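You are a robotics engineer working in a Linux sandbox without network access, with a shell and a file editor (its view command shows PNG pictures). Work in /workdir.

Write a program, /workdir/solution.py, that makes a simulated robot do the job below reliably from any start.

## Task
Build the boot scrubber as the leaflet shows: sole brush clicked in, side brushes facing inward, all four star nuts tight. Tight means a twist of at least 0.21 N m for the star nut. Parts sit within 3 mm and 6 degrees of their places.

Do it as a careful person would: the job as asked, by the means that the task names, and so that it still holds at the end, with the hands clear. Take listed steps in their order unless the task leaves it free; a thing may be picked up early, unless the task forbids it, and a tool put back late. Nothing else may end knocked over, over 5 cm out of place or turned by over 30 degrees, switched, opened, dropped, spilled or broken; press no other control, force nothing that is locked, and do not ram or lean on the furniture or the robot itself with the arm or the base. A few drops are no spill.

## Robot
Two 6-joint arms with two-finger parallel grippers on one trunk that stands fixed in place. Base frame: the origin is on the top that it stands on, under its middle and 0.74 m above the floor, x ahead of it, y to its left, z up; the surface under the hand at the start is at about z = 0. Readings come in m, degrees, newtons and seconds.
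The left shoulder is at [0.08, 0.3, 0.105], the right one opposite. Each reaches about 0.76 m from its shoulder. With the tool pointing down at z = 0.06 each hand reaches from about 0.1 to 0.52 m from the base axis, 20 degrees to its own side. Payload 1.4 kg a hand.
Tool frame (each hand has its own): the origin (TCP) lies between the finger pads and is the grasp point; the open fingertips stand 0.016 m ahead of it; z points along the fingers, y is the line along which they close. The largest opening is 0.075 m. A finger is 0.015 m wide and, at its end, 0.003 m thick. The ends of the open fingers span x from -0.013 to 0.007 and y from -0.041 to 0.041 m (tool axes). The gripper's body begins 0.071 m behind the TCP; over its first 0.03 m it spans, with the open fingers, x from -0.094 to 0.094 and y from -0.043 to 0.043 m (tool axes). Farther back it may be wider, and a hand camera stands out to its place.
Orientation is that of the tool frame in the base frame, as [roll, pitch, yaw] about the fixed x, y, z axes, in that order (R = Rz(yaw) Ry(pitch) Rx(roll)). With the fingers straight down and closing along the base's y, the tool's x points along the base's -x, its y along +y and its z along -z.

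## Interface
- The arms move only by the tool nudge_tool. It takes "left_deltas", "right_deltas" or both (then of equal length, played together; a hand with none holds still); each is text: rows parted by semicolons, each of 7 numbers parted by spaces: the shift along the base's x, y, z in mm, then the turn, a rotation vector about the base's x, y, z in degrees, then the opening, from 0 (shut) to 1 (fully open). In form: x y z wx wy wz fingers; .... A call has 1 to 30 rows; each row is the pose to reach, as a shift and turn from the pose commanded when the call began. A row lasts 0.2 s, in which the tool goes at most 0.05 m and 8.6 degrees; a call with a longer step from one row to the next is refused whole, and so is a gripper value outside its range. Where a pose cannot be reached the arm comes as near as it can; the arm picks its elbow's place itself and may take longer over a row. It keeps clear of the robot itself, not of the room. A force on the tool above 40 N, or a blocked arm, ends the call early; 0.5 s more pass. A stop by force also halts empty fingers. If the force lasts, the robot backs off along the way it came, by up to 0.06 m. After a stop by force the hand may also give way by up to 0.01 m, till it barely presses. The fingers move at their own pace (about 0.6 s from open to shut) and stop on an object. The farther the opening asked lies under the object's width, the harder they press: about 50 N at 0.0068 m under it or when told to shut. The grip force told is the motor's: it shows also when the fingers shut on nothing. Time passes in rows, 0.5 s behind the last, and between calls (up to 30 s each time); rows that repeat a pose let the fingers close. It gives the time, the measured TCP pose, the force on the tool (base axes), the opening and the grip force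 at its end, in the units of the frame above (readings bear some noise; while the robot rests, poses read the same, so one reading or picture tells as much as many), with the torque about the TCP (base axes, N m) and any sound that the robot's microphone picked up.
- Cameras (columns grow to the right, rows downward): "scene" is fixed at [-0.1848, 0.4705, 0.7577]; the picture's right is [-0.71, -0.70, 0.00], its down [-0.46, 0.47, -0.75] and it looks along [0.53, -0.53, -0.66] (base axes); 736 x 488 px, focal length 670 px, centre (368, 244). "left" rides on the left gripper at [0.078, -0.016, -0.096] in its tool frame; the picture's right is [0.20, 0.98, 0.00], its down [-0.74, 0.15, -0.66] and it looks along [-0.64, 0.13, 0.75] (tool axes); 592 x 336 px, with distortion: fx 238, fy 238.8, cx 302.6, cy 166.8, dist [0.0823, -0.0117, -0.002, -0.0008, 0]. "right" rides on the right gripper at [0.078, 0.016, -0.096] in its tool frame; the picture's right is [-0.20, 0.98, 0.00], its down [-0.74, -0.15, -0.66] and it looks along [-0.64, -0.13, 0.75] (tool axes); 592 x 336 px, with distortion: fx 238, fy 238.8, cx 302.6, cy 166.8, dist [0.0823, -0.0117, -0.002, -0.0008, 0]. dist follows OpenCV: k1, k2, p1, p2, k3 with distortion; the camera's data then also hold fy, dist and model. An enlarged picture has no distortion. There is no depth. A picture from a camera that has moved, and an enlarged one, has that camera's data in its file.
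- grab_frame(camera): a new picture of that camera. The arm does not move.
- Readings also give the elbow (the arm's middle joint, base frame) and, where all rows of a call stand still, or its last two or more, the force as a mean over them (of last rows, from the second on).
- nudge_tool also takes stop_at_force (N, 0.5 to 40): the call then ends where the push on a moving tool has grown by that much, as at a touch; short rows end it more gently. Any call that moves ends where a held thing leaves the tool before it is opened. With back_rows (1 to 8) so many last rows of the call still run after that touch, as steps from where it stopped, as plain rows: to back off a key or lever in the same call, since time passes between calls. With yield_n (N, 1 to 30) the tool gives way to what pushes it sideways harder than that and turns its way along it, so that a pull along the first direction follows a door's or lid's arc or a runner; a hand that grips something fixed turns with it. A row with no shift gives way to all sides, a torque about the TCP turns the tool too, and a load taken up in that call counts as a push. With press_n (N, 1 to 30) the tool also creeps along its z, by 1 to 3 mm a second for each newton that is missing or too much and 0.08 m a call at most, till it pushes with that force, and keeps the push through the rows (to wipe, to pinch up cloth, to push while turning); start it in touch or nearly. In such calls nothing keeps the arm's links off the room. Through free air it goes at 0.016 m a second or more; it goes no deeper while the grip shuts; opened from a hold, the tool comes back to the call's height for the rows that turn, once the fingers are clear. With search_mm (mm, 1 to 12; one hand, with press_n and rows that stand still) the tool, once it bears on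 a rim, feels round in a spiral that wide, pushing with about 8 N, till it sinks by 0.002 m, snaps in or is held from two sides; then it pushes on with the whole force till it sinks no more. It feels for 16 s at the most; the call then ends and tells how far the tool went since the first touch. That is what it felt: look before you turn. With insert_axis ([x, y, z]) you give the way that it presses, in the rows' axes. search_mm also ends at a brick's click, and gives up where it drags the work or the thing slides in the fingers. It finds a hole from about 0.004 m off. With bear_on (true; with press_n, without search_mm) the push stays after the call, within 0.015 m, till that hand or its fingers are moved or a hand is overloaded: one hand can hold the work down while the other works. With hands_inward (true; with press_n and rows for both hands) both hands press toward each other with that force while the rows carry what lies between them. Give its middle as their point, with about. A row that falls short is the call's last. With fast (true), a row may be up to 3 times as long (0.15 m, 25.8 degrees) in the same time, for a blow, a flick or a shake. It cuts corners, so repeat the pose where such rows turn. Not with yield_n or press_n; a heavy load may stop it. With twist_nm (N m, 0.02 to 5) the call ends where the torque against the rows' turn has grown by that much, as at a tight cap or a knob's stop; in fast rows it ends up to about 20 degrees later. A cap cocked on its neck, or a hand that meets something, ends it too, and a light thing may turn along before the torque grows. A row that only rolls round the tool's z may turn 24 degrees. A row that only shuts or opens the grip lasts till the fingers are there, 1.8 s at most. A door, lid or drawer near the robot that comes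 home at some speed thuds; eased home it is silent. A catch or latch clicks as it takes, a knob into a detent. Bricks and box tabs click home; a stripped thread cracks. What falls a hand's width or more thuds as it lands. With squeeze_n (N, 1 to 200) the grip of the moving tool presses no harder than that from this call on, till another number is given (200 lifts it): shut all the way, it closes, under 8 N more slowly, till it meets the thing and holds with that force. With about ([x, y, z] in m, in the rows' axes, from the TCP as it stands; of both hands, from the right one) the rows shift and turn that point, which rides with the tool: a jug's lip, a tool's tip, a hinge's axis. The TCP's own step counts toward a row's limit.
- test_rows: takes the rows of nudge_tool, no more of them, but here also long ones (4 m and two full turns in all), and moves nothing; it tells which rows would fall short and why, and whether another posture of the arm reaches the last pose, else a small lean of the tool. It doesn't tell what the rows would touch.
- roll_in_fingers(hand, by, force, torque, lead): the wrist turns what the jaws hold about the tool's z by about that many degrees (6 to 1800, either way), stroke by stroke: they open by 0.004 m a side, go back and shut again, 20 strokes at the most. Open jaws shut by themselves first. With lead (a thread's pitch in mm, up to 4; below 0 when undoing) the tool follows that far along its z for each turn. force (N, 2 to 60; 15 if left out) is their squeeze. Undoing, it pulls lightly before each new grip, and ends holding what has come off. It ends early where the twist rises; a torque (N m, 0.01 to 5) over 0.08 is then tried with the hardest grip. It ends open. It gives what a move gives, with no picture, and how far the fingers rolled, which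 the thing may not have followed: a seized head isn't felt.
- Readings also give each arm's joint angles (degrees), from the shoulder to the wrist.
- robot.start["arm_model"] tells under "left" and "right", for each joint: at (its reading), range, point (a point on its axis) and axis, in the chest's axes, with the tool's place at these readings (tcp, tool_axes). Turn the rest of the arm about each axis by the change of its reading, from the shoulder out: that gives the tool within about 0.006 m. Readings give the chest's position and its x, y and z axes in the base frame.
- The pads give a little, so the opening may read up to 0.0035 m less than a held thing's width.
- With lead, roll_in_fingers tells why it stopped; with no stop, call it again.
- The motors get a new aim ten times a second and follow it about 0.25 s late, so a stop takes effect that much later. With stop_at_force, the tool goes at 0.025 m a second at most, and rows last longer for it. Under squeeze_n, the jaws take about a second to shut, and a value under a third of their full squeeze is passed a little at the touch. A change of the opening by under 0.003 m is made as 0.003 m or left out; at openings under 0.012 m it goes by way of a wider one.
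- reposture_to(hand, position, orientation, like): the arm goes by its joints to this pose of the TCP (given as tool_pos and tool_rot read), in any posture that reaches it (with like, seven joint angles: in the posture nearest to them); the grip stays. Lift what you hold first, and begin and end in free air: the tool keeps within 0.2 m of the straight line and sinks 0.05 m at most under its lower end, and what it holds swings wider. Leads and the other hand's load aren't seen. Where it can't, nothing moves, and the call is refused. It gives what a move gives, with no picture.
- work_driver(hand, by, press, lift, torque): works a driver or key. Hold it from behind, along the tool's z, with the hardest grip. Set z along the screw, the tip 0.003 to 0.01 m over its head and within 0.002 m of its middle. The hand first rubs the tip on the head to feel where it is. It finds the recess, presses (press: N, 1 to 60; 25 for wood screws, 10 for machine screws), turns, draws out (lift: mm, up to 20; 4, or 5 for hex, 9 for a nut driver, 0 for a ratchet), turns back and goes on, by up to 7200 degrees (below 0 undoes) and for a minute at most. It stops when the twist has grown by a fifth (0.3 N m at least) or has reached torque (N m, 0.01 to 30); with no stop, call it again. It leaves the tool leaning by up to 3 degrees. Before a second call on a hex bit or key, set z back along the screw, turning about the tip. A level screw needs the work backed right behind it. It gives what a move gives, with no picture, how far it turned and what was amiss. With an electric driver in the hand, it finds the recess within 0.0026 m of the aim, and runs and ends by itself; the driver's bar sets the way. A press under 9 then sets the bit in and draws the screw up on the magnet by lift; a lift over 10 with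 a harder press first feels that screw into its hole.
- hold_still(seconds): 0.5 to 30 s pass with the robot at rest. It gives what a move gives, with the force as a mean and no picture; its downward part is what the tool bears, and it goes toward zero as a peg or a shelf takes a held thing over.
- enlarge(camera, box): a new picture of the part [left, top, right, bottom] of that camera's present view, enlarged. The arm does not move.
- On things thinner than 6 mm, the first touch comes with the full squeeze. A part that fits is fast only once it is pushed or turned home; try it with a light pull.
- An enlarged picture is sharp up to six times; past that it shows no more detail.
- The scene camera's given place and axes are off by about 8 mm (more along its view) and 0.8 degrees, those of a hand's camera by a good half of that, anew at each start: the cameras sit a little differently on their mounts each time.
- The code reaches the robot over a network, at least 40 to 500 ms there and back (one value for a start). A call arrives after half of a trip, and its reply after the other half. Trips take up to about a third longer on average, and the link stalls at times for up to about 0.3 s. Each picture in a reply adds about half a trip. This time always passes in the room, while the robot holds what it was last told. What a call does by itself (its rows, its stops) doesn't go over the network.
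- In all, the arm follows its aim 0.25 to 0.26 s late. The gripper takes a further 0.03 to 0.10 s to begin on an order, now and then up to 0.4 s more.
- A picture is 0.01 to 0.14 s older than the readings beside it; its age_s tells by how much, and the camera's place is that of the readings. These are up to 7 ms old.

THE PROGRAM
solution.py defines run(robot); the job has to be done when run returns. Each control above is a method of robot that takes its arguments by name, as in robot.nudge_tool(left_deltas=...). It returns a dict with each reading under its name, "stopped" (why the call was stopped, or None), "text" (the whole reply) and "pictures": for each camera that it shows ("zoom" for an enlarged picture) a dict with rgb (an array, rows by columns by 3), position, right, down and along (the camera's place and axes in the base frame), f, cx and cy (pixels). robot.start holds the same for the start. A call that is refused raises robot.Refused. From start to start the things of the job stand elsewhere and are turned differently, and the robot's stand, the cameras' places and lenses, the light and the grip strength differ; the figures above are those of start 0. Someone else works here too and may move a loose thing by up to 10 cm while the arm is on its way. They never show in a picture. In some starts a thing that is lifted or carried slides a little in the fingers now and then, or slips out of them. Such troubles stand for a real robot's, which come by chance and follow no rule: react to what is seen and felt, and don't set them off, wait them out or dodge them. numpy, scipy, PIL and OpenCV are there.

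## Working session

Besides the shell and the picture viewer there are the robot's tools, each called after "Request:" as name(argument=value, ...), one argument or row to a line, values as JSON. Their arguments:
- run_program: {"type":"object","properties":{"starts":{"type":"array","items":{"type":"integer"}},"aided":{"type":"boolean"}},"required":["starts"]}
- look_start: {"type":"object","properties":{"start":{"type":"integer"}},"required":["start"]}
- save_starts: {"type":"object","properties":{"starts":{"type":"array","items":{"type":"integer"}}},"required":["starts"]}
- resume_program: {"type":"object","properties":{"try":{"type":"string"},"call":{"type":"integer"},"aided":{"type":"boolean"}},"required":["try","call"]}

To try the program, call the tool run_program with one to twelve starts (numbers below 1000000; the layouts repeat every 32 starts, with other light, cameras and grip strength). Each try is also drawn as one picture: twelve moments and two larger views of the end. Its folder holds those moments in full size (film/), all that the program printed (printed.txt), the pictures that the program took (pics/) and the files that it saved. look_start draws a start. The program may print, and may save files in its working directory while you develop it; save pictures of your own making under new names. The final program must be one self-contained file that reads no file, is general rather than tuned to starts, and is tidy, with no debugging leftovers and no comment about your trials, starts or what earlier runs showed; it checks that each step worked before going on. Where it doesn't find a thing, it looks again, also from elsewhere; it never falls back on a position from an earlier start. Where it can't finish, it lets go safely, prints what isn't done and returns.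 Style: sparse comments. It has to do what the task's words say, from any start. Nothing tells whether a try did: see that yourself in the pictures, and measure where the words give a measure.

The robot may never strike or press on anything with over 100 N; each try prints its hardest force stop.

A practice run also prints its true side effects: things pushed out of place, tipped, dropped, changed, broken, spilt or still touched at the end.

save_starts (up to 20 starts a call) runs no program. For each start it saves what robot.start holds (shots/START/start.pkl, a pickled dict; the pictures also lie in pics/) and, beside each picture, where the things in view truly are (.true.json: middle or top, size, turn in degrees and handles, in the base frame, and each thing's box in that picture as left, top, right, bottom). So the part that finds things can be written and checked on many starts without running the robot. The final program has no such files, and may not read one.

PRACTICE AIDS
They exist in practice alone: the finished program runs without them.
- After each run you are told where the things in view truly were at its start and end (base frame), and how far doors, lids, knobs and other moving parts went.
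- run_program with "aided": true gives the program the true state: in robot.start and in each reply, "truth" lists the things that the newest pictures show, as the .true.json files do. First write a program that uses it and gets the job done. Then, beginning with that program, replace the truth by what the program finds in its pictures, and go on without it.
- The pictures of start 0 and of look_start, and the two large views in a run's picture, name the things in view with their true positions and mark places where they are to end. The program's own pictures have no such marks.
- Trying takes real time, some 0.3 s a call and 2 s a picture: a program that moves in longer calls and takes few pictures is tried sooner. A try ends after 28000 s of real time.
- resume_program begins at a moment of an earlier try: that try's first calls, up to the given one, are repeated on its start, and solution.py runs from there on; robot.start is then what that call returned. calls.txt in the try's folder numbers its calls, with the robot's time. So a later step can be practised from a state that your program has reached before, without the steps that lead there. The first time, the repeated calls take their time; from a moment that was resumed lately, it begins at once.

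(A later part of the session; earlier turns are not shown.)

```bash
cd /workdir && cat src/b_vis.py src/c_parts.py
```

```text
# ---------------------------------------------------------------- pictures and shapes

GREEN, WOOD, DARK, METAL, HOLE = range(5)


def sample(img, uv):
    flat = np.ascontiguousarray(uv.reshape(-1, 2), np.float32)
    grid = np.pad(flat, ((0, -len(flat) % 512), (0, 0))).reshape(-1, 512, 2)
    out = cv2.remap(img, grid, None, cv2.INTER_LINEAR, borderMode=cv2.BORDER_REPLICATE)
    return out.reshape(-1, *img.shape[2:])[:len(flat)].reshape(uv.shape[:-1] + img.shape[2:])


def grey_balance(rgb):
    """Channel gains that make the table neutral."""
    px = cv2.blur(rgb, (5, 5))[::3, ::3].reshape(-1, 3).astype(np.float32) + 4
    px = px[(px.mean(1) > 70) & (px.max(1) < 250)]
    log = np.log(px) - np.log(px).mean(1, keepdims=True)
    mid = np.zeros(3)
    for width in (0.1, 0.07, 0.05, 0.035, 0.025, 0.025):
        w = np.exp(-0.5 * ((log - mid) ** 2).sum(1) / width ** 2) + 1e-12
        mid = w @ log / w.sum()
    return np.exp(-mid).astype(np.float32)


class View:
    """A picture with its lens; T is the camera's pose, hides are shapes (with poses) in the way."""

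    def __init__(self, pic, gains):
        axes = np.array([pic["right"], pic["down"], pic["along"]], float).T
        u, _, vt = np.linalg.svd(axes)
        self.T = pose(u @ vt, pic["position"])
        self.f = np.array([pic["f"], pic.get("fy", pic["f"])], float)
        self.c = np.array([pic["cx"], pic["cy"]], float) - 0.5
        self.dist = np.array(pic["dist"], float) if "dist" in pic else None
        self.rgb, self.gains = pic["rgb"], gains
        self.size = np.array(self.rgb.shape[1::-1])
        self.hides = []

    @lru_cache(maxsize=8)
    def maps(self):
        """Smoothed colour, and how much each pixel looks like each material."""
        img = cv2.GaussianBlur(self.rgb.astype(np.float32) * self.gains, (0, 0), 0.8)
        r, g, b = cv2.split(np.log(img + 6))
        green = ramp(g - np.maximum(r, b * 0.5 + r * 0.5), 0.03, 0.09) * ramp(img[..., 1] - img[..., 0], 2, 5)
        wood = ramp(r - b, 0.2, 0.4) * ramp(g - b, 0.08, 0.2)
        dark = ramp(img.mean(2), 145, 105) * (1 - green) * (1 - wood)
        return img, cv2.merge([green, wood, dark])

    def pixels(self, Pc):
        xy = Pc[..., :2] / np.maximum(Pc[..., 2:], 1e-4)
        if self.dist is not None:
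            k1, k2, p1, p2, k3 = self.dist
            x, y = xy[..., 0], xy[..., 1]
            r2 = np.minimum(x * x + y * y, 3.0)
            k = 1 + r2 * (k1 + r2 * (k2 + r2 * k3))
            xy = np.stack([x * k + 2 * p1 * x * y + p2 * (r2 + 2 * x * x),
                           y * k + p1 * (r2 + 2 * y * y) + 2 * p2 * x * y], -1)
        return xy * self.f + self.c

    def project(self, P):
        return self.pixels(apply(inv(self.T), P))

    def rays(self, uv):
        xy = (np.asarray(uv, float) - self.c) / self.f
        if self.dist is not None:
            xy = cv2.undistortPoints(xy.reshape(-1, 1, 2), np.eye(3), self.dist).reshape(xy.shape)
        return np.concatenate([xy, np.ones_like(xy[..., :1])], -1) @ self.T[:3, :3].T

    def on_plane(self, uv, z):
        d = self.rays(uv)
        return self.T[:3, 3] + d * ((z - self.T[2, 3]) / np.minimum(d[..., 2:], -1e-3))

    def inside(self, uv, border=3):
        return ((uv > border) & (uv < self.size - 1 - border)).all(-1)


def ring(r, n=40, centre=(0, 0)):
    a = np.arange(n) * 2 * np.pi / n
    return np.c_[np.cos(a), np.sin(a)] * np.reshape(r, (-1, 1)) + centre


def rect(x0, x1, y0, y1):
    (x0, x1), (y0, y1) = sorted((x0, x1)), sorted((y0, y1))
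    return np.array([[x0, y0], [x1, y0], [x1, y1], [x0, y1]], float)


def rounded(hx, hy, r):
    a = np.linspace(0, np.pi / 2, 9)
    return np.vstack([np.c_[np.cos(a + k * np.pi / 2), np.sin(a + k * np.pi / 2)] * r + [sx * (hx - r), sy * (hy - r)]
                      for k, (sx, sy) in enumerate(((1, 1), (-1, 1), (-1, -1), (1, -1)))])


class Shape:
    """Edge samples and convex solids of a thing; the builders take mm."""

    def __init__(self, step=3.0):
        self.step = step
        self.rows, self.solids, self.hulls, self.cores = [], [], [], np.zeros((0, 3))

    def edge(self, a, b, n1, n2, smooth, stuff, weight):
        n = max(1, round(np.linalg.norm(b - a) / self.step))
        for u in (np.arange(n) + 0.5) / n if weight else ():
            self.rows.append([*(a + (b - a) * u) / 1000, *unit(b - a), *n1, *n2, smooth, stuff, weight])

    def solid(self, points, shrink=0.3):
        points = np.array(points, float) / 1000
        planes = ConvexHull(points).equations
        planes = planes[np.unique(planes.round(5), axis=0, return_index=True)[1]]
        self.solids.append((planes, shrink / 1000))
        self.hulls.append(points)
        return self

    def prism(self, poly, z0, z1, stuff, top=1.0, side=1.0, foot=1.0, shrink=0.3):
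        nxt = np.roll(poly, -1, 0)
        normals = np.c_[unit((nxt - poly)[:, ::-1] * [1, -1]), np.zeros(len(poly))]
        for i, (a, b, n) in enumerate(zip(poly, nxt, normals)):
            self.edge(np.r_[a, z1], np.r_[b, z1], UP, n, 0, stuff, top)
            self.edge(np.r_[b, z0], np.r_[a, z0], -UP, n, 0, stuff, foot)
            self.edge(np.r_[a, z0], np.r_[a, z1], normals[i - 1], n, len(poly) > 8, stuff, side)
        hull = poly[np.unique((poly @ ring(1, 16).T + 1e-6 * poly @ ring(1, 16)[:, ::-1].T).argmax(0))]
        hull = poly if len(poly) <= 8 else hull
        return self.solid([[*p, z] for p in hull for z in (z0, z1)], shrink)

    def bore(self, centre, r, z, facing=1, weight=1.5):
        poly = ring(r, 20, centre)[::facing]
        for a, b in zip(poly, np.roll(poly, -1, 0)):
            self.edge(np.r_[a, z], np.r_[b, z], UP * facing, np.zeros(3), 0, HOLE, weight)
        return self

    def core(self, look, xs, ys, zs):
        """Inner points that have this look from any side."""
        self.look, self.cores = look, np.array([[x, y, z] for x in xs for y in ys for z in zs]) / 1000
        return self

    def done(self):
        rows = np.array(self.rows).reshape(-1, 15)
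        self.P, self.D, self.n1, self.n2 = (rows[:, i:i + 3] for i in (0, 3, 6, 9))
        self.smooth, self.stuff, self.weight = rows[:, 12] > 0, rows[:, 13].astype(int), rows[:, 14]
        self.corners = np.vstack(self.hulls)
        self.low, self.high = self.corners.min(0), self.corners.max(0)
        self.middle = (self.low + self.high) / 2
        self.boxes = np.array([[h.min(0), h.max(0)] for h in self.hulls])
        return self

    def gap(self, P, r, within=0.03):
        """The least distance to balls (P, r) in this shape's frame, told up to within."""
        near = (np.maximum(self.low - P, P - self.high).max(1) - r) < within
        P, r, least = P[near], r[near], within
        for (planes, _), (low, high) in zip(self.solids, self.boxes) if len(P) else ():
            boxed = np.linalg.norm(np.maximum(np.maximum(low - P, P - high), 0), axis=1)
            near = boxed - r < least
            if near.any():
                d = (P[near] @ planes[:, :3].T + planes[:, 3]).max(1)
                least = min(least, (np.where(d > 0, np.maximum(d, boxed[near]), d) - r[near]).min())
        return least

    def blocks(self, eye, P):
        """Which of the points P this shape hides from eye (both in its own frame)."""
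        hit = np.zeros(len(P), bool)
        for planes, shrink in self.solids:
            at = planes[:, :3] @ eye + planes[:, 3] + shrink
            slope = (P - eye) @ planes[:, :3].T
            t = -at / np.where(np.abs(slope) < 1e-12, 1e-12, slope)
            enter = np.where(slope < 0, t, 0).max(1)
            leave = np.where(slope >= 0, t, 1).min(1)
            hit |= np.maximum(enter, 0) < np.minimum(leave, 1)
        return hit

    def seen_from(self, eye):
        """Indices of the visible samples, their tangents with the solid on the left, and which are outlines."""
        a = ((eye - self.P) * self.n1).sum(1) > 0
        b = ((eye - self.P) * self.n2).sum(1) > 0
        i = np.flatnonzero(np.where(self.smooth, a != b, a | b))
        i = i[~self.blocks(eye, self.P[i])]
        return i, self.D[i] * np.where(a[i], 1, -1)[:, None], (a != b)[i]


def joined(parts):
    """One shape made of several, each given with its pose and the weight of its edges."""
    s = Shape()
    for part, T, weight in parts:
        turned = [v @ T[:3, :3].T for v in (part.D, part.n1, part.n2)]
        rows = np.column_stack([apply(T, part.P), *turned, part.smooth, part.stuff, part.weight * weight])
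        s.rows += list(rows[rows[:, -1] > 0])
        s.solids += [(planes @ inv(T), shrink) for planes, shrink in part.solids]
        s.hulls += [apply(T, hull) for hull in part.hulls]
    return s.done()


def blackness(view, uv):
    light = ramp(sample(view.maps()[0], uv).mean(-1), 90, 55)
    return light * (1 - sample(view.maps()[1], uv)[..., GREEN])


def woodiness(view, uv):
    return np.maximum(sample(view.maps()[1], uv)[..., WOOD], blackness(view, uv))


def hidden(view, P, hides):
    out = np.zeros(len(P), bool)
    for shape, T in hides:
        G = inv(T)
        eye, middle = apply(G, view.T[:3, 3]), shape.middle
        Q = apply(G, P)
        d = unit(Q - eye)
        close = np.linalg.norm(np.cross(middle - eye, d), axis=1) < np.linalg.norm(shape.high - middle) + 0.003
        close &= ~out
        if close.any():
            out[close] = shape.blocks(eye, Q[close])
    return out


def edge_profiles(view, shape, T, reach, hides=()):
    """Edge strength along the normals of a shape at pose T."""
    M = inv(view.T) @ T
    i, D, outline = shape.seen_from(inv(M)[:3, 3])
    Pc = apply(M, shape.P[i])
    uv = view.pixels(Pc)
    keep = (Pc[:, 2] > 0.02) & view.inside(uv)
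    keep[keep] = ~hidden(view, apply(T, shape.P[i[keep]]), [*view.hides, *hides])
    i, D, outline, Pc, uv = i[keep], D[keep], outline[keep], Pc[keep], uv[keep]
    if not len(i):
        return None
    along = unit(view.pixels(Pc + 1e-4 * D @ M[:3, :3].T) - uv)
    out = along[:, ::-1] * [-1, 1]
    img, stuffs = view.maps()
    at = uv[:, None] + out[:, None] * np.arange(-reach - 4, reach + 5)[:, None]
    colour = sum(sample(img, at + along[:, None] * s) for s in (-1.5, 0, 1.5)) / 3
    grad = (colour[:, 4:-2] - colour[:, 2:-4]) / (colour[:, 3:-3].mean(2, keepdims=True) * 0.5 + 60)
    sharp = np.sqrt((grad ** 2).sum(2) + 3 * ((grad - grad.mean(2, keepdims=True)) ** 2).sum(2))
    stuff = shape.stuff[i]
    like = np.take_along_axis(sample(stuffs, at), np.minimum(stuff, DARK)[:, None, None], 2)[..., 0]
    inner, outer = like[:, :-6], like[:, 6:]
    trust = np.where(outline[:, None], inner * (1 - 0.6 * outer), 0.6 * inner * outer)
    trust[stuff == METAL] = 0.8
    trust[stuff == HOLE] = 1
    trust *= (grad.mean(2) > 0) | ~((stuff == HOLE) | (stuff == DARK) & outline)[:, None]
    trust *= view.inside(at[:, 3:-3], 1)
    return dict(i=i, uv=uv, out=out, sharp=sharp, trust=trust)


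def match_edges(view, shape, T, reach, hides=()):
    """For each visible sample of the shape, the nearest convincing edge."""
    e = edge_profiles(view, shape, T, reach, hides)
    if e is None:
        return None
    s = e["sharp"]
    mid = s[:, 1:-1]
    offsets = np.arange(-reach, reach + 1)
    worth = mid / (mid + 0.12) * ramp(mid, 0.025, 0.07) * e["trust"][:, 1:-1] * (mid >= s[:, :-2]) * (mid > s[:, 2:])
    k = (worth * np.exp(-0.7 * (offsets / reach) ** 2)).argmax(1)
    n = np.arange(len(k))
    a, b, c = s[n, k], s[n, k + 1], s[n, k + 2]
    shift = offsets[k] + np.clip(0.5 * (a - c) / np.minimum(a - 2 * b + c, -1e-6), -0.5, 0.5)
    return dict(P=shape.P[e["i"]], uv=e["uv"] + e["out"] * shift[:, None], out=e["out"],
                worth=worth[n, k], weight=shape.weight[e["i"]])


def filling(view, shape, T, hides):
    """How fully a shape's inner points look as they should, from 0 to 1."""
    P = apply(T, shape.cores)
    Pc = apply(inv(view.T), P)
    uv = view.pixels(Pc)
    shown = (Pc[:, 2] > 0.02) & view.inside(uv) & ~hidden(view, P, [*view.hides, *hides])
    return ramp(shape.look(view, uv[shown]).mean(), 0.3, 0.85) if shown.sum() > 2 else 1.0


class Fit:
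    """Fits a shape's pose to the edges in some views, from a guess T with the given spread (in its own frame).

    reaches are the search ranges in metres, round by round. support is the share of edges that were found.
    """

    def __init__(self, views, shape, T, spread, reaches, hides=(), start=None):
        spread = np.asarray(spread, float)
        prior = np.linalg.inv(spread) if spread.ndim == 2 else np.diag(spread ** -2)
        x = np.zeros(6) if start is None else np.array(start, float)
        self.T, self.x, self.info, self.support, self.count = T @ twist(x), x, np.zeros((6, 6)), 0.0, 0
        for reach in reaches:
            parts = [p for p in (self.rows(v, shape, reach, hides) for v in views) if p is not None]
            if not parts:
                self.support = 0.0
                break
            r, J, scale, weight, worth = (np.concatenate(c) for c in zip(*parts))
            dx = np.zeros(6)
            for shrink in (2.0, 1.4, 1.0, 0.8, 0.7, 0.7):
                w = weight * worth / (1 + ((r + J @ dx) / (scale * shrink)) ** 2) ** 2 / (1.5 * scale) ** 2
                self.info = (J.T * w) @ J
                dx = -np.linalg.solve(prior + self.info, prior @ self.x + (J.T * w) @ r)
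            self.T = self.T @ twist(dx)
            self.x = untwist(inv(T) @ self.T)
            near = np.exp(-0.5 * ((r + J @ dx) / np.maximum(scale, 1.2)) ** 2)
            self.support = float((weight * ramp(worth, 0, 0.3) * near).sum() / (weight.sum() + 10))
            self.count = len(r)
        self.cov = np.linalg.inv(prior + self.info)
        if len(shape.cores):
            self.support *= np.mean([filling(view, shape, self.T, hides) for view in views])

    def rows(self, view, shape, reach, hides):
        M = inv(view.T) @ self.T
        depth = max(np.linalg.norm(apply(M, shape.middle)), 0.08)
        px = int(np.clip(reach * view.f[0] / depth, 3, 60))
        m = match_edges(view, shape, self.T, px, hides)
        if m is None:
            return None
        moved = np.array([apply(M @ twist(d), m["P"]) for d in np.vstack([np.zeros(6), np.eye(6) * 1e-5])])
        r = ((view.pixels(moved) - m["uv"]) * m["out"]).sum(2)
        return r[0], (r[1:] - r[0]).T / 1e-5, np.full(len(r[0]), max(0.35 * px, 0.9)), m["weight"], m["worth"]


def best_fit(starts, *args):
    return max((Fit(*args, start=x) for x in starts), key=lambda fit: fit.support)


# ---------------------------------------------------------------- the parts (mm)

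PLATE, STUD_TOP, MID_Y, SLOT_Y = 15.0, 115.0, 14.5, -93.5
STUDS = [(a * 96.0, MID_Y + b * 62.0) for a in (-1, 1) for b in (-1, 1)]


def frame_shape():
    s = Shape(4).prism(rounded(124.45, 112.0, 17.7), PLATE - 10.6, PLATE, GREEN, foot=0.5)
    for at in STUDS:
        s.prism(ring(3.9, 24, at), PLATE, STUD_TOP - 1.3, METAL, top=0, foot=0)
        s.prism(ring(2.9, 12, at), STUD_TOP - 1.3, STUD_TOP - 0.3, METAL, side=0, foot=0)
    for a in (-1, 1):
        for b in (-1, 1):
            s.prism(rect(a * 27.6, a * 31, MID_Y + b * 50, MID_Y + b * 80.7), PLATE, PLATE + 4.8, GREEN, .5, .5, .5)
            s.prism(rect(a * 65, a * 80.5, SLOT_Y + b * 3, SLOT_Y + b * 8.9), PLATE, PLATE + 24, GREEN, .6, .6, .6)
        s.prism(rect(-27.6, 27.6, MID_Y + a * 80.7, MID_Y + a * 84.2), PLATE, PLATE + 4.8, GREEN, .5, .5, .5)
        s.prism(rect(a * 80.5, a * 87.8, SLOT_Y - 8.9, SLOT_Y + 8.9), PLATE, PLATE + 24, GREEN, .6, .6, .6)
    return s.done()


def sole_shape():
    s = Shape().prism(rect(-27, 27, -80, 80), 0, 17.5, WOOD)
    s.prism(rect(-23, 23, -60, 60), 17.5, 46, DARK, 0, 0, 0, shrink=-1.5)
    return s.core(blackness, (-15, 15), range(-50, 51, 20), [38]).done()


def side_shape():
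    s = Shape().prism(rect(-26, -2, -88, 88), 0, 44, WOOD).prism(rect(-2, 26, -80, 80), 3, 41, WOOD, 0, 0, 0)
    for y in (-62, 62):
        s.bore((-14, y), 4.8, 44).bore((-14, y), 4.8, 0, -1)
    return s.core(woodiness, [14], range(-65, 66, 13), (12, 32)).done()


def stand_shape(bar):
    s = Shape().prism(rect(-65, 65, -30, 30), 0, 8.5, WOOD)
    if bar:
        s.prism(rect(-80, 80, -2.5, 2.5), 8.5, 53.5, METAL, foot=0)
    for a in (-1, 1):
        for b in (-1, 1):
            s.prism(rect(a * 40, a * 60, b * 3.6, b * 16), 8.5, 24.5, WOOD)
    return s.done()


def nut_shape():
    a = np.arange(56) * 2 * np.pi / 56
    star = ring(13.75 + 1.76 * np.cos(7 * a) + 0.15 * np.cos(14 * a), 56)
    s = Shape(1.5).prism(star, 5.6, 17.5, DARK, side=0.4, foot=0.7, shrink=0.8).prism(ring(8.5, 24), 0, 5.6, DARK, top=0)
    return s.bore((0, 0), 4.25, 17.5).bore((0, 0), 4.25, 0, -1, 1).done()


def board_shape():
    s = Shape(5).prism(rect(-210, 210, -27.5, 27.5), 0, 8.5, WOOD)
    for k in range(8):
        s.prism(ring(3.45, 12, ((k - 3.5) * 50, 0)), 8.5, 19.5, WOOD, 0.5, 0.3, 0)
    return s.core(woodiness, (-200, -185, 185, 200), (-18, 18), [6]).done()


def leaflet_shape():
    s = Shape(8).solid([[x, y, z] for x in (-210, 210) for y, z in ((0, 0), (193, 0), (134, 265))], 2)
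    face = np.array([[-210, 0, 0], [210, 0, 0], [210, 134, 265], [-210, 134, 265]])
    for a, b in zip(face, np.roll(face, -1, 0)):
        s.edge(a, b, unit([0, -265, 134]), np.zeros(3), 0, METAL, 1)
    return s.done()


SHAPES = {
    "frame": frame_shape(),
    "sole brush": sole_shape(),
    "scraper bar": Shape().prism(rect(-80, 80, -2.5, 2.5), 0, 45, METAL).done(),
    "sleeve": Shape(1.5).prism(ring(9.0), 0, 38, METAL).bore((0, 0), 4.4, 38).bore((0, 0), 4.4, 0, -1).done(),
    "side brush": side_shape(),
    "nut": nut_shape(),
    "stand": stand_shape(False),
    "stand and bar": stand_shape(True),
    "board": board_shape(),
    "leaflet": leaflet_shape(),
    "wall": Shape().prism(rect(-1500, 1500, 0, 300), 0, 1500, WOOD, 0, 0, 0).done(),
}


def fixtures(guard=0, side=0):
    """The robot's own mounts and its camera pole, with the room that it keeps round them and round a parked arm."""
    s = Shape().prism(ring(48 + guard / 3, 12), 0, 35 + guard / 3, METAL, 0, 0, 0)
    s.solid([[x + dx, y, z] for x, y in ring(30 + guard * 0.7, 8) for dx, z in ((0, 30), (-160, 543))])
    for y in (-300, 300):
        s.prism(ring(50 + guard, 12, (60, y)), 0, 150 + guard, METAL, 0, 0, 0)
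        s.prism(rect(20, 100, y - 100, y + 100), 0, 8, METAL, 0, 0, 0)
    if side:
        s.solid([[x + 60, y + side * at, z] for x, y in ring(94, 12) for at, z in ((322, 90), (262, 440))])
    return s.done()


def finger_shape(side):
    """One finger in the tool's frame when shut, a little larger than life."""
    cuts = ((18, -14, 7, 4), (-46, -60, 7, 29), (-70, -95, 7, 29))
    return Shape().solid([[x, side * y, z] for z, x0, x1, t in cuts for x in (x0, x1) for y in (0, t)], -1).done()


def finger_outline():
    """The outlines of the open fingers, as their camera sees them."""
    line = np.array([[7.29, 18.87, -42], [7.14, 7.27, -14], [6.84, 4.74, 1], [6.81, 2.1, 15],
                     [4, 0, 13.73], [-3.99, 0, 13.61], [-15.19, -0.14, 1], [-39.08, 1.38, -26]]) + [0, 37.45, 0]
    s = Shape(1.5).solid(np.eye(4)[:, :3])
    for points in (line, line[::-1] * [1, -1, 1]):
        for k in (0, 1, 2, 4, 5, 6):
            s.edge(points[k], points[k + 1], np.array([0.6, 0, -0.8]), np.zeros(3), 0, HOLE, 1)
    return s.done()


def finger_balls():
    balls = []
    for z in (12, 7, 1, -6, -14, -23, -33, -44, -56):
        r = max(np.interp(-z, [-15, -1, 14, 42, 48], [3, 5, 8, 20, 27]) / 2, 2.5)
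        back = np.interp(-z, [-14, -1, 26, 39, 49], [-5, -16, -44, -66, -95])
        balls += [[x, r - 0.5, z, r] for x in np.linspace(back + r, 7 - r, int((7 - back) / (1.6 * r)) + 1)]
    return np.array(balls) / 1000


def filled(shape):
    """Balls that roughly fill a shape's bounding box."""
    size = shape.high - shape.low
    r = min(size.min() / 2, 0.009)
    axes = [np.linspace(a + r, b - r, int((b - a - 2 * r) / 0.016) + 2) for a, b in zip(shape.low, shape.high)]
    P = np.unique(np.stack(np.meshgrid(*axes), -1).reshape(-1, 3).round(5), axis=0)
    return np.c_[P, np.full(len(P), r)]


FIXTURES = fixtures()
GUARDED = {"left": fixtures(20, -1), "right": fixtures(20, 1)}
LIMB = Shape().prism(ring(45, 6), -45, 310, METAL, 0, 0, 0).done()
FINGERS = {side: finger_shape(side) for side in (-1, 1)}
FINGER_BALLS, FINGER_OUTLINE = finger_balls(), finger_outline()
PALM = Shape().prism(rect(-95, 8, -60, 60), -190, -60, DARK, 0, 0, 0).done()
PALM_BALLS = np.array([[x, y, -80, 19] for x in (-76, -45, -14) for y in (-36, -12, 12, 36)]
                      + [[-44, 0, z, r] for z, r in ((-112, 34), (-145, 38), (-175, 42))]
                      + [[x, 0, -120 + (x + 14) * 0.26, 10] for x in (0, 18, 36, 54)]) / 1000
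BALLS = {kind: filled(shape) for kind, shape in SHAPES.items() if kind not in ("wall", "leaflet", "frame")}


class Thing:
    def __init__(self, kind, T):
        self.kind, self.shape, self.T = kind, SHAPES[kind], T
        self.goal, self.seat, self.place = None, None, None
        self.checked, self.turned = False, 0.0

    def middle(self):
        return apply(self.T, self.shape.middle)


def mm(x, y, z, turn=0.0):
    return pose(rz(turn * DEG), np.array([x, y, z]) / 1000)


def grips(heading, leans, best, height, along=0, pad=0):
    """Tool poses on a part, each with a cost; height is that of the lowest fingertip."""
    out = []
    for lean in np.radians(leans):
        z = height + 14.5 * np.cos(lean) + max(7 * np.sin(lean), -7 * np.sin(lean))
        at = rz(heading * DEG) @ [-along - pad * np.sin(lean), 0, z] / 1000
        out.append((pose(tool_down(heading * DEG, lean), at), abs(lean / DEG - best) / 25))
    return out


def turns(n):
    return [pose(rz(2 * np.pi * k / n)) for k in range(n)]


GRIPS = {
    "sole brush": grips(90, range(-20, 41, 10), 10, 3, 21),
    "scraper bar": grips(0, range(-20, 46, 10), 15, 17, 21),
    "sleeve": grips(0, range(-20, 51, 10), 20, 14),
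    "side brush": sum((grips(a, range(-30, 41, 10), 10, 11) for a in (90, -90)), []),
    "nut": grips(0, (-20, -10, 0, 5, 10, 15, 20, 25, 30, 35, 40, 45), 10, 4, 1.5, 10),
}
ALIKE = {"sole brush": turns(2), "scraper bar": turns(2), "sleeve": turns(18), "side brush": turns(1), "nut": turns(14)}
FLIPS = {"sleeve": pose(rx(np.pi), [0, 0, 0.038]), "side brush": pose(rx(np.pi), [0, 0, 0.044])}
ROUND = ("sleeve", "nut")
WEIGHT = {"sole brush": 1.7, "scraper bar": 2.8, "sleeve": 0.3, "side brush": 1.8, "nut": 0.2}
SEATS = {
    "sole brush": [mm(0, MID_Y, PLATE + 1.3)],
    "scraper bar": [mm(0, SLOT_Y, PLATE)],
    "sleeve": [mm(x, y, PLATE + 0.5) for x, y in STUDS],
    "side brush": [mm(-82, MID_Y, PLATE + 38.8), mm(82, MID_Y, PLATE + 38.8, 180)],
    "nut": [mm(x, y, PLATE + 82.3) for x, y in STUDS],
}
ENTRY = {"sole brush": 0.004, "scraper bar": 0.024, "sleeve": 0.1, "side brush": 0.062, "nut": 0.018}
LIFTS = {"sleeve": (0, 0.015, 0.03), "nut": (0.008,)}
```

```bash
cd /workdir && cat src/g_survey.py
```

```text
# ---------------------------------------------------------------- finding things

CELL = 0.003
GRID = np.stack(np.meshgrid(np.arange(300) * CELL, np.arange(-260, 260) * CELL, indexing="ij"), -1)


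def level(z, every=1):
    xy = GRID[every // 2::every, every // 2::every]
    return np.dstack([xy, np.full(xy.shape[:2], z)])


def sightliness(view, points, hides=(), enough=700):
    """How well a view shows these points, from 0 to 1."""
    P = points.reshape(-1, 3)
    Pc = apply(inv(view.T), P)
    ok = (Pc[:, 2] > 0.03) & view.inside(view.pixels(Pc))
    ok[ok] = ~hidden(view, P[ok], [*view.hides, *hides])
    far = np.linalg.norm(Pc, axis=1)
    worth = np.minimum(view.f[0] / far / enough, 1) ** 2 * ramp((view.T[2, 3] - P[:, 2]) / far, 0.2, 0.6)
    return (ok * worth).reshape(points.shape[:-1])


def plan_view(views, z, feature, hides=()):
    """The mean of a picture feature over the plane at height z, and how well each place is seen."""
    total, weight = np.zeros((2, *GRID.shape[:2]), np.float32)
    for view in views:
        w = cv2.resize(sightliness(view, level(z, 4), hides), GRID.shape[1::-1])
        total += w * feature(view, view.project(level(z)))
        weight += w
    return total / (weight + 1e-6), weight


def greenness(view, uv):
    return sample(view.maps()[1][..., GREEN], uv)


def darkness(view, uv):
    return cv2.blur(blackness(view, uv) * (1 - sample(view.maps()[1][..., WOOD], uv)), (3, 3))


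def boredness(view, uv):
    """How much each place looks like a dark hole in a bright ring."""
    light = sample(view.maps()[0], uv).sum(2)
    rim = cv2.erode(light, np.uint8([[0, 1, 1, 1, 0], [1, 0, 0, 0, 1], [1, 0, 0, 0, 1], [1, 0, 0, 0, 1], [0, 1, 1, 1, 0]]))
    return cv2.GaussianBlur(cv2.dilate(ramp((rim - light) / (rim + 60), 0.04, 0.3), np.ones((5, 5))), (0, 0), 1)


def peaks(score, count, spacing, floor):
    score = score.copy()
    for _ in range(count):
        i, j = np.unravel_index(score.argmax(), score.shape)
        if score[i, j] < floor:
            return
        cv2.circle(score, (int(j), int(i)), int(spacing / CELL), -1, -1)
        yield i, j


def rectangles(plan, half, count, floor=0.1):
    """The poses at which a rectangle covers most of a plan view and leaves its rim bare."""
    n = int(np.hypot(*half) / CELL) + 6
    xy = np.stack(np.meshgrid(*[np.arange(-n, n + 1) * CELL] * 2, indexing="ij"), -1)
    yaws, scores = np.arange(0, np.pi, np.pi / 60), []
    for yaw in yaws:
        out = (np.abs(xy @ rz(yaw)[:2, :2]) - half).max(2)
        inner, rim = out < 0, (out > 0.003) & (out < 0.015)
        scores.append(cv2.filter2D(plan.astype(np.float32), -1, inner / inner.sum() - rim / rim.sum()))
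    best = np.argmax(scores, 0)
    return [pose(rz(yaws[best[at]]), [*GRID[at], 0]) for at in peaks(np.max(scores, 0), count, 0.5 * max(half), floor)]


def around(point, size):
    return point + np.vstack([np.eye(3), -np.eye(3)]) * size


def scatter(radius, spacing):
    """Points that fill a disc evenly."""
    k = np.arange(int(np.pi * (radius / spacing) ** 2))
    return np.c_[np.cos(k * 2.4), np.sin(k * 2.4)] * spacing * np.sqrt(k / np.pi)[:, None]


def resting(kind, R, at):
    """A part's pose with this rotation, its middle over a point and its lowest corner at that point's height."""
    shape = SHAPES[kind]
    return pose(R, [*(at[:2] - (R @ shape.middle)[:2]), at[2] - (shape.corners @ R[2]).min()])


def rests(kind, at, tilts):
    """The poses in which a small part can lie at a point."""
    return [resting(kind, rz(yaw * DEG) @ ry(-tilt * DEG) @ rz(spin * DEG), at) for tilt in tilts
            for yaw in (range(0, 360 if kind == "nut" else 180, 30) if tilt % 180 else [0])
            for spin in ((0, 17, 34) if kind == "nut" else [0])]


def levelled(T, middle):
    """A pose that leans by a few degrees only, set upright."""
    axis = np.cross(T[:3, 2], UP) * np.sign(T[2, 2])
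    R = rot(axis) @ T[:3, :3] if np.linalg.norm(axis) < 5 * DEG else T[:3, :3]
    return pose(R, apply(T, middle) - R @ middle)


def spread_about(T, middle, sizes):
    """A spread, given in the room's axes about a thing's middle, in the thing's own frame."""
    A = adjoint(inv(T) @ pose(None, apply(T, middle)))
    return A @ np.diag(np.square(sizes)) @ A.T


def longest(kind):
    """A thing's longest side, as a vector in its own frame."""
    size = SHAPES[kind].high - SHAPES[kind].low
    return np.eye(3)[size.argmax()] * size.max()


def extremes(kind, T):
    """Points round the middle and the ends of a thing at pose T."""
    return np.vstack([around(apply(T, SHAPES[kind].middle + longest(kind) * u), 0.012) for u in (-0.45, 0, 0.45)])


def footprint(thing, P, grow=0.0):
    """Which points lie in a thing's box, as seen from above."""
    turn = rz(np.arctan2(*thing.T[1::-1, np.abs(thing.T[2, :2]).argmin()]))
    corners, Q = (apply(thing.T, thing.shape.corners) @ turn)[:, :2], (P @ turn)[..., :2]
    return ((Q > corners.min(0) - grow) & (Q < corners.max(0) + grow)).all(-1)


LARGE = {
    "board": (woodiness, 0.008, (0.21, 0.0275)),
    "sole brush": (blackness, 0.032, (0.023, 0.06)),
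    "side brush": (woodiness, 0.025, (0.026, 0.088)),
    "stand": (woodiness, 0.008, (0.065, 0.03)),
}
PLAIN = {"board": 0.62, "sole brush": 0.57, "side brush": 0.72, "stand": 0.6, "scraper bar": 0.55, "nut": 0.68, "sleeve": 0.64}
NARROWING = [0.02, 0.012, 0.008, 0.005, 0.003, 0.002, 0.001, 0.001]
TILTS = {"sleeve": (0, 90), "nut": (0, 44, 90, 180)}
COUNT = {"board": 1, "sole brush": 1, "side brush": 2, "stand": 1, "scraper bar": 1, "nut": 4, "sleeve": 4}


class Survey(Cell):
    def best_views(self, points, count, skip=()):
        solids = self.solids(skip)
        worth = [sightliness(view, points, solids, 1500).mean() for view in self.views]
        views = [self.views[k] for k in np.argsort(worth)[::-1] if worth[k] > 0.01]
        scene = [view for view in views if view.name == "scene"]
        return [view for view in views if view not in scene[1:]][:count]

    def judge(self, kind, poses, views, sizes, reaches, skip=()):
        """The pose that the views bear out best, after fitting, as (support, pose)."""
        shape, hides, best = SHAPES[kind], self.solids(skip), (0.0, poses[0])
        for T in poses:
            fits = []
            for view in views:
                fits.append(Fit([view], shape, T, spread_about(T, shape.middle, sizes), reaches, hides))
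                if len(fits) == 2 and np.mean([fit.support for fit in fits]) < best[0] - 0.15:
                    break
            support = np.array([fit.support for fit in fits])
            if fits and np.sort(support)[len(fits) // 4:].mean() > best[0]:
                weights = [fit.support ** 4 * np.linalg.inv(fit.cov + np.eye(6) * 0.001 ** 2) for fit in fits]
                x = np.linalg.solve(sum(weights), sum(W @ fit.x for W, fit in zip(weights, fits)))
                best = np.sort(support)[len(fits) // 4:].mean(), T @ twist(x)
        return best

    def all_of(self, kind):
        return [t for t in self.things if t.kind == kind]

    def missing(self, kind):
        return COUNT[kind] - len(self.all_of(kind))

    def ground(self, xy):
        """The point under xy on which a small part would lie."""
        under = [t for t in self.standing() if t.kind in ("board", "frame") and footprint(t, np.r_[xy, 0], -0.002)]
        return np.r_[xy, {"board": 0.0085, "frame": PLATE / 1000}[under[0].kind] if under else 0]

    def vacant(self, grow):
        """Where on the grid something not yet known can be."""
        P = level(0)
        free = ramp(self.in_reach(P), 0, 0.1)
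        for t in self.standing():
            free *= ~footprint(t, P, grow) | (t.kind in ("board", "frame") and grow > 0)
        mounts = (np.abs(np.abs(GRID) - [0.06, 0.3]) < [0.048, 0.11]).all(2)
        return free * ~mounts * (np.linalg.norm(GRID, axis=2) > 0.055 + grow)

    def judge_large(self, kind, poses, views=None):
        kind = "stand and bar" if kind == "stand" and self.missing("scraper bar") else kind
        views = views or self.best_views(extremes(kind, poses[0]), 5)
        return self.judge(kind, poses, views, [0.012, 0.012, 0.002, 0.01, 0.01, 0.06], [0.015, 0.01, 0.006, 0.003, 0.002, 0.001])

    def large_candidates(self, kind):
        feature, z, half = LARGE[kind]
        plan, weight = plan_view(self.views, z, feature, self.solids())
        places = rectangles(plan ** 2 * ramp(weight, 0, 0.2) * self.vacant(0), half, 12)
        if kind != "side brush":
            return [self.judge_large(kind, [T]) for T in places]
        return [self.judge_large(kind, [T @ mm(x, 0, 0, turn) for x in (-10, 10) for turn in (0, 180)]) for T in places]

    def taken(self, new):
        return any(t.shape.gap(apply(inv(t.T), new.middle()[None]), np.zeros(1)) < 0.005 for t in self.standing() if t.kind != "board")

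    def adopt(self, kind, found, need):
        for support, T in sorted(found, key=lambda f: -f[0]):
            if support > need and self.missing(kind) and not self.taken(Thing(kind, T)):
                self.things.append(Thing(kind, T))

    def tie_views(self):
        """Refines the calibration all over the table, with the large things as landmarks."""
        marks = {t: self.cal.new_landmark(t.T) for t in self.things if t.kind in LARGE}
        shown = [(sightliness(view, apply(t.T, t.shape.corners[::2]) + UP * 0.002, self.solids([t])).mean(), view, t)
                 for view in self.views for t in marks]
        for worth, view, thing in sorted(shown, key=lambda s: -s[0]):
            if worth > 0.15:
                self.place_view(view)
                self.sight_landmark(view, thing, marks[thing], 0.55)
        for thing, mark in [(self.frame, 0), *marks.items()]:
            thing.T = self.cal.place(mark)
        for view in self.views:
            self.place_view(view)
        self.cal.settle()

    def find_leaflet(self):
        """The leaflet stands behind the board, before the wall."""
        for board in self.all_of("board"):
            B = board.T @ pose(rz(np.pi * (board.T[:3, 1] @ board.T[:3, 3] < 0)))
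            views = self.best_views(around(apply(B, [-0.14, 0.095, 0.02]), 0.012), 6)
            support, T = self.judge("leaflet", [B @ mm(-x, 95, 0) for x in range(-20, 300, 35)], views,
                                    [0.02, 0.02, 0.002, 0.01, 0.01, 0.03], [0.03, 0.02, 0.012, 0.008, 0.004, 0.003])
            if support > 0.45:
                self.things += [Thing("leaflet", T), Thing("wall", T @ mm(0, 196, 0))]
                self.leash = 1.0

    def spots(self, z, feature, blur):
        """Where a small part may be, by a picture feature."""
        plan, weight = plan_view(self.views, z, feature, self.solids())
        plan *= weight / (weight + 0.3) * self.vacant(0.004 * blur)
        plan = cv2.GaussianBlur(plan, (0, 0), blur) - cv2.GaussianBlur(plan, (0, 0), 9)
        return [self.ground(GRID[at]) for at in peaks(plan, 9, 0.02, 0.07)]

    def judge_small(self, kind, poses):
        views = self.best_views(extremes(kind, poses[0]), 4)
        return self.judge(kind, poses, views, [0.007, 0.007, 0.002, 0.04, 0.04, 0.25], [0.009, 0.006, 0.003, 0.002, 0.001])

    def candidates(self, kind):
        """The likely poses of a kind of thing, each with its support in the pictures so far."""
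        if kind in LARGE:
            return self.large_candidates(kind)
        if kind == "scraper bar":
            return [self.judge_large(kind, [stand.T @ mm(0, 0, 8.5)]) for stand in self.all_of("stand")]
        spots = self.spots(0.012, darkness, 2) if kind == "nut" else self.spots(0.04, boredness, 2)
        return [self.judge_small(kind, rests(kind, at, [0])) for at in spots]

    def lying_sleeves(self):
        return [self.judge_small("sleeve", [resting("sleeve", S[:3, :3] @ ry(np.pi / 2), at + 0.019 * S[:3, 0]) for S in turns(12)])
                for at in self.spots(0.009, boredness, 1)]

    def examine(self, kind, T):
        """Has a close look at a doubtful find; gives its support and pose."""
        shape = SHAPES[kind]
        middle = apply(T, shape.middle)
        views = self.close_looks(middle, np.linalg.norm(shape.high - shape.middle) + 0.018)
        if kind not in ROUND:
            shifts = np.outer((0, -0.12, 0.12, -0.24, 0.24), longest(kind))
            turned = [np.eye(4)] + [mm(x, 0, 0, 180) for x in (0, -28) if kind == "side brush"]
            return self.judge_large(kind, [T @ pose(None, d) @ S for S in turned for d in shifts], views)
        args = views, [0.007, 0.007, 0.004, 0.15, 0.15, 0.25], [0.009, 0.006, 0.003, 0.002, 0.001]
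        T = self.judge(kind, [T] + rests(kind, self.ground(middle[:2]), TILTS[kind]), *args)[1]
        support, T = self.judge(kind, [T], *args)
        return support, levelled(T, shape.middle)

    def find(self, kind, trust=True):
        """Takes what is plain to see, then examines the other likely places."""
        found = self.candidates(kind)
        self.adopt(kind, found, PLAIN[kind] if trust else 1)
        if kind == "sleeve" and self.missing(kind):
            found += self.lying_sleeves()
        found = [(support, T) for support, T in found if support > 0.3 and not self.taken(Thing(kind, T))]
        for _, T in sorted(found, key=lambda f: -f[0])[:self.missing(kind) + 2]:
            if self.missing(kind) and not self.taken(Thing(kind, T)):
                self.adopt(kind, [self.examine(kind, T)], PLAIN[kind] - 0.15)

    def close_looks(self, point, size, skip=()):
        """Enlarged pictures of a spot, from the sides that show it best."""
        options, views, solids = [], [], self.solids(skip)
        for arm in self.arms.values():
            lens, heading = self.lens[arm.hand], bearing(arm.hand, point)
            for q, lens.T in self.viewpoints(arm, 40, (heading - 0.8, heading + 0.8)):
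                lens.hides = arm.shapes(q, arm.width)[:3]
                options.append((sightliness(lens, around(point, size / 2), solids, 2000).mean(), unit(lens.T[:3, 3] - point), arm, q))
        while options and len(views) < 3:
            worth, side, arm, q = options.pop(int(np.argmax([option[0] for option in options])))
            if worth < 0.003:
                break
            if self.visit(arm, q):
                views.append(self.look(arm.hand, around(point, size)))
                options = [(w * min(np.linalg.norm(s - side), 0.7), s, *rest) for w, s, *rest in options]
        return views

    def find_frame(self, view):
        plan, weight = plan_view([view], PLATE / 1000, greenness)
        places = rectangles(np.where(weight > 0.01, plan, 0.3), (0.122, 0.114), 1, 0.3)
        if not places:
            return False
        if view.name == "scene":
            view = self.look("scene", around(places[0][:3, 3], 0.17))
        spread = [0.02, 0.02, 0.012, 0.02, 0.02, 0.1] if view.name == "scene" else [0.03, 0.03, 0.03, 0.06, 0.06, 0.15]
        fits = [Fit([view], self.outline(self.frame)[0], places[0] @ S, spread, NARROWING) for S in turns(4)]
        second, best = sorted(fits, key=lambda fit: fit.support)[-2:]
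        if best.support < max(0.4, second.support + 0.08):
            return False
        self.move_frame(view, best)
        return True

    def move_frame(self, view, fit):
        self.cal.loosen(0.05, fit.T)
        self.cal.add(view.name, view.q, inv(view.T) @ fit.T, fit.info)
        self.place_frame()

    def frame_stays(self):
        """Whether the scene camera shows the frame about where it was."""
        self.cal.loosen(0.003)
        return self.sight_frame(self.look("scene", around(self.frame.T[:3, 3], 0.2)), 0.4) is not None

    def follow_frame(self):
        """Finds the frame again after it has been moved."""
        if self.frame_stays():
            return
        view, shape = self.look("scene", around(self.frame.T[:3, 3], 0.26)), self.outline(self.frame)[0]
        args = [view], shape, self.frame.T, [0.2, 0.2, 0.001, 0.003, 0.003, 1]
        starts = [[*at, 0, 0, 0, yaw] for at in scatter(0.11, 0.03) for yaw in np.arange(-2, 3) * 0.25]
        rough = sorted((Fit(*args, [0.02, 0.012, 0.006], start=x) for x in starts), key=lambda fit: fit.support)
        fit = best_fit([fit.x for fit in rough[-12:]], *args, NARROWING[1:])
        self.move_frame(view, fit) if fit.support > 0.45 else self.locate_frame()

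    def locate_frame(self):
        if self.find_frame(self.look("scene")):
            return
        for heading in (0.8, 0.3, 1.1, -0.1):
            for arm in self.arms.values():
                self.park(self.other(arm))
                if self.visit(arm, self.hub(arm, -arm.side * heading, 0, 0.24, 0.2)):
                    if self.find_frame(self.views[-1]) or self.find_frame(self.look("scene")):
                        return
        raise Failed("the frame isn't to be seen")

    def overview(self):
        """Keeps enlarged pictures of the scene camera's whole view."""
        self.views = [view for view in self.views if view.name != "scene"]
        for row in range(3):
            for column in range(3):
                box = (np.array([column, row, column, row]) * 0.3 + [0, 0, 0.4, 0.4]) * np.tile(self.lens["scene"].size, 2)
                self.lens["scene"].T = self.cal.camera("scene")[0]
                uv = self.lens["scene"].project(level(0, 10)[self.in_reach(level(0, 10)) > 0.2])
                if ((uv > box[:2]) & (uv < box[2:])).all(1).sum() > 25:
                    self.views.append(self.look("scene", box=box))

    def in_reach(self, P):
        """How likely it is that a part lies at these points."""
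        r = np.min([np.linalg.norm(P[..., :2] - BASE[h][:2], axis=-1) for h in HANDS], 0)
        return ramp(r, 0.82, 0.55) * ramp(r, 0.08, 0.12) * ramp(np.abs(P[..., 1]), 0.78, 0.55) * ramp(P[..., 0], 0, 0.12)

    def cover(self, arm, count, near=None):
        """Looks where the pictures so far show the least."""
        P, lens, solids = level(0.015, 8).reshape(-1, 3), self.lens[arm.hand], self.solids()
        wanted = self.in_reach(P) if near is None else np.exp(-((P - near)[:, :2] ** 2).sum(1) / 0.14 ** 2)
        enough = wanted.sum() * 0.002
        for t in self.standing():
            Q = apply(inv(t.T), P)
            wanted *= (np.maximum(t.shape.low - Q, Q - t.shape.high)[:, :2].max(1) > 0) | (t.kind == "board")
        wanted *= np.exp(-sum(sightliness(view, P, solids) for view in self.views))
        options = []
        for q, lens.T in self.viewpoints(arm, 80, sorted(np.array([-1.4, 1.2]) * arm.side)):
            lens.hides = arm.shapes(q, arm.width)[:3]
            options.append((q, sightliness(lens, P)))
        for _ in range(min(count, len(options))):
            q, seen = options.pop(int(np.argmax([seen @ wanted / (3 + np.abs(q - arm.aim).max()) for q, seen in options])))
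            if seen @ wanted > enough and self.visit(arm, q):
                wanted *= np.exp(-(seen + sightliness(self.views[-1], P, solids)) / 2)
        self.park(arm)

    def find_parts(self, kinds=COUNT, trust=True):
        for kind in kinds:
            if self.missing(kind):
                self.find(kind, trust)

    def survey(self):
        """Calibrates the arms and finds everything; they stay drawn in till the wall is known."""
        for arm in self.arms.values():
            arm.sweep([self.hub(arm, arm.q[0], 0, 0.24, 0.22)])
            self.park(arm)
            self.sight_fingers(arm)
        self.locate_frame()
        for _ in range(4):
            for arm in self.arms.values():
                self.calibrate(arm, 3)
                self.cover(arm, 3)
            self.sight_frame(self.look("scene", around(self.frame.T[:3, 3], 0.17)))
            self.overview()
            self.things = []
            self.find("board")
            self.find_leaflet()
            if self.all_of("wall"):
                break
        else:
            raise Failed("the leaflet and the wall behind it aren't to be seen")
        for arm in self.arms.values():
            self.calibrate(arm, 4)
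            self.cover(arm, 4)
        self.find_parts(LARGE)
        self.tie_views()
        self.find_parts(["scraper bar", *ROUND])
        for _ in range(2):
            if any(map(self.missing, COUNT)):
                for arm in self.arms.values():
                    self.cover(arm, 4)
                self.find_parts()

    def survey_again(self, near=None):
        """Looks anew, round a point or everywhere, and forgets what no longer is where it was."""
        for arm in self.arms.values():
            self.park(arm)
        self.views = []
        self.overview()
        for arm in self.arms.values():
            self.cover(arm, 6 if near is None else 4, near)
        for thing in [t for t in self.standing() if t.kind in COUNT and t.seat is None]:
            views = self.best_views(extremes(thing.kind, thing.T), 3, [thing])
            if len(views) == 3 and self.judge(thing.kind, [thing.T], views, [0.004] * 3 + [0.03] * 3, [0.006, 0.003, 0.002, 0.001], [thing])[0] < 0.35:
                self.things.remove(thing)
        self.find_parts(trust=False)
```

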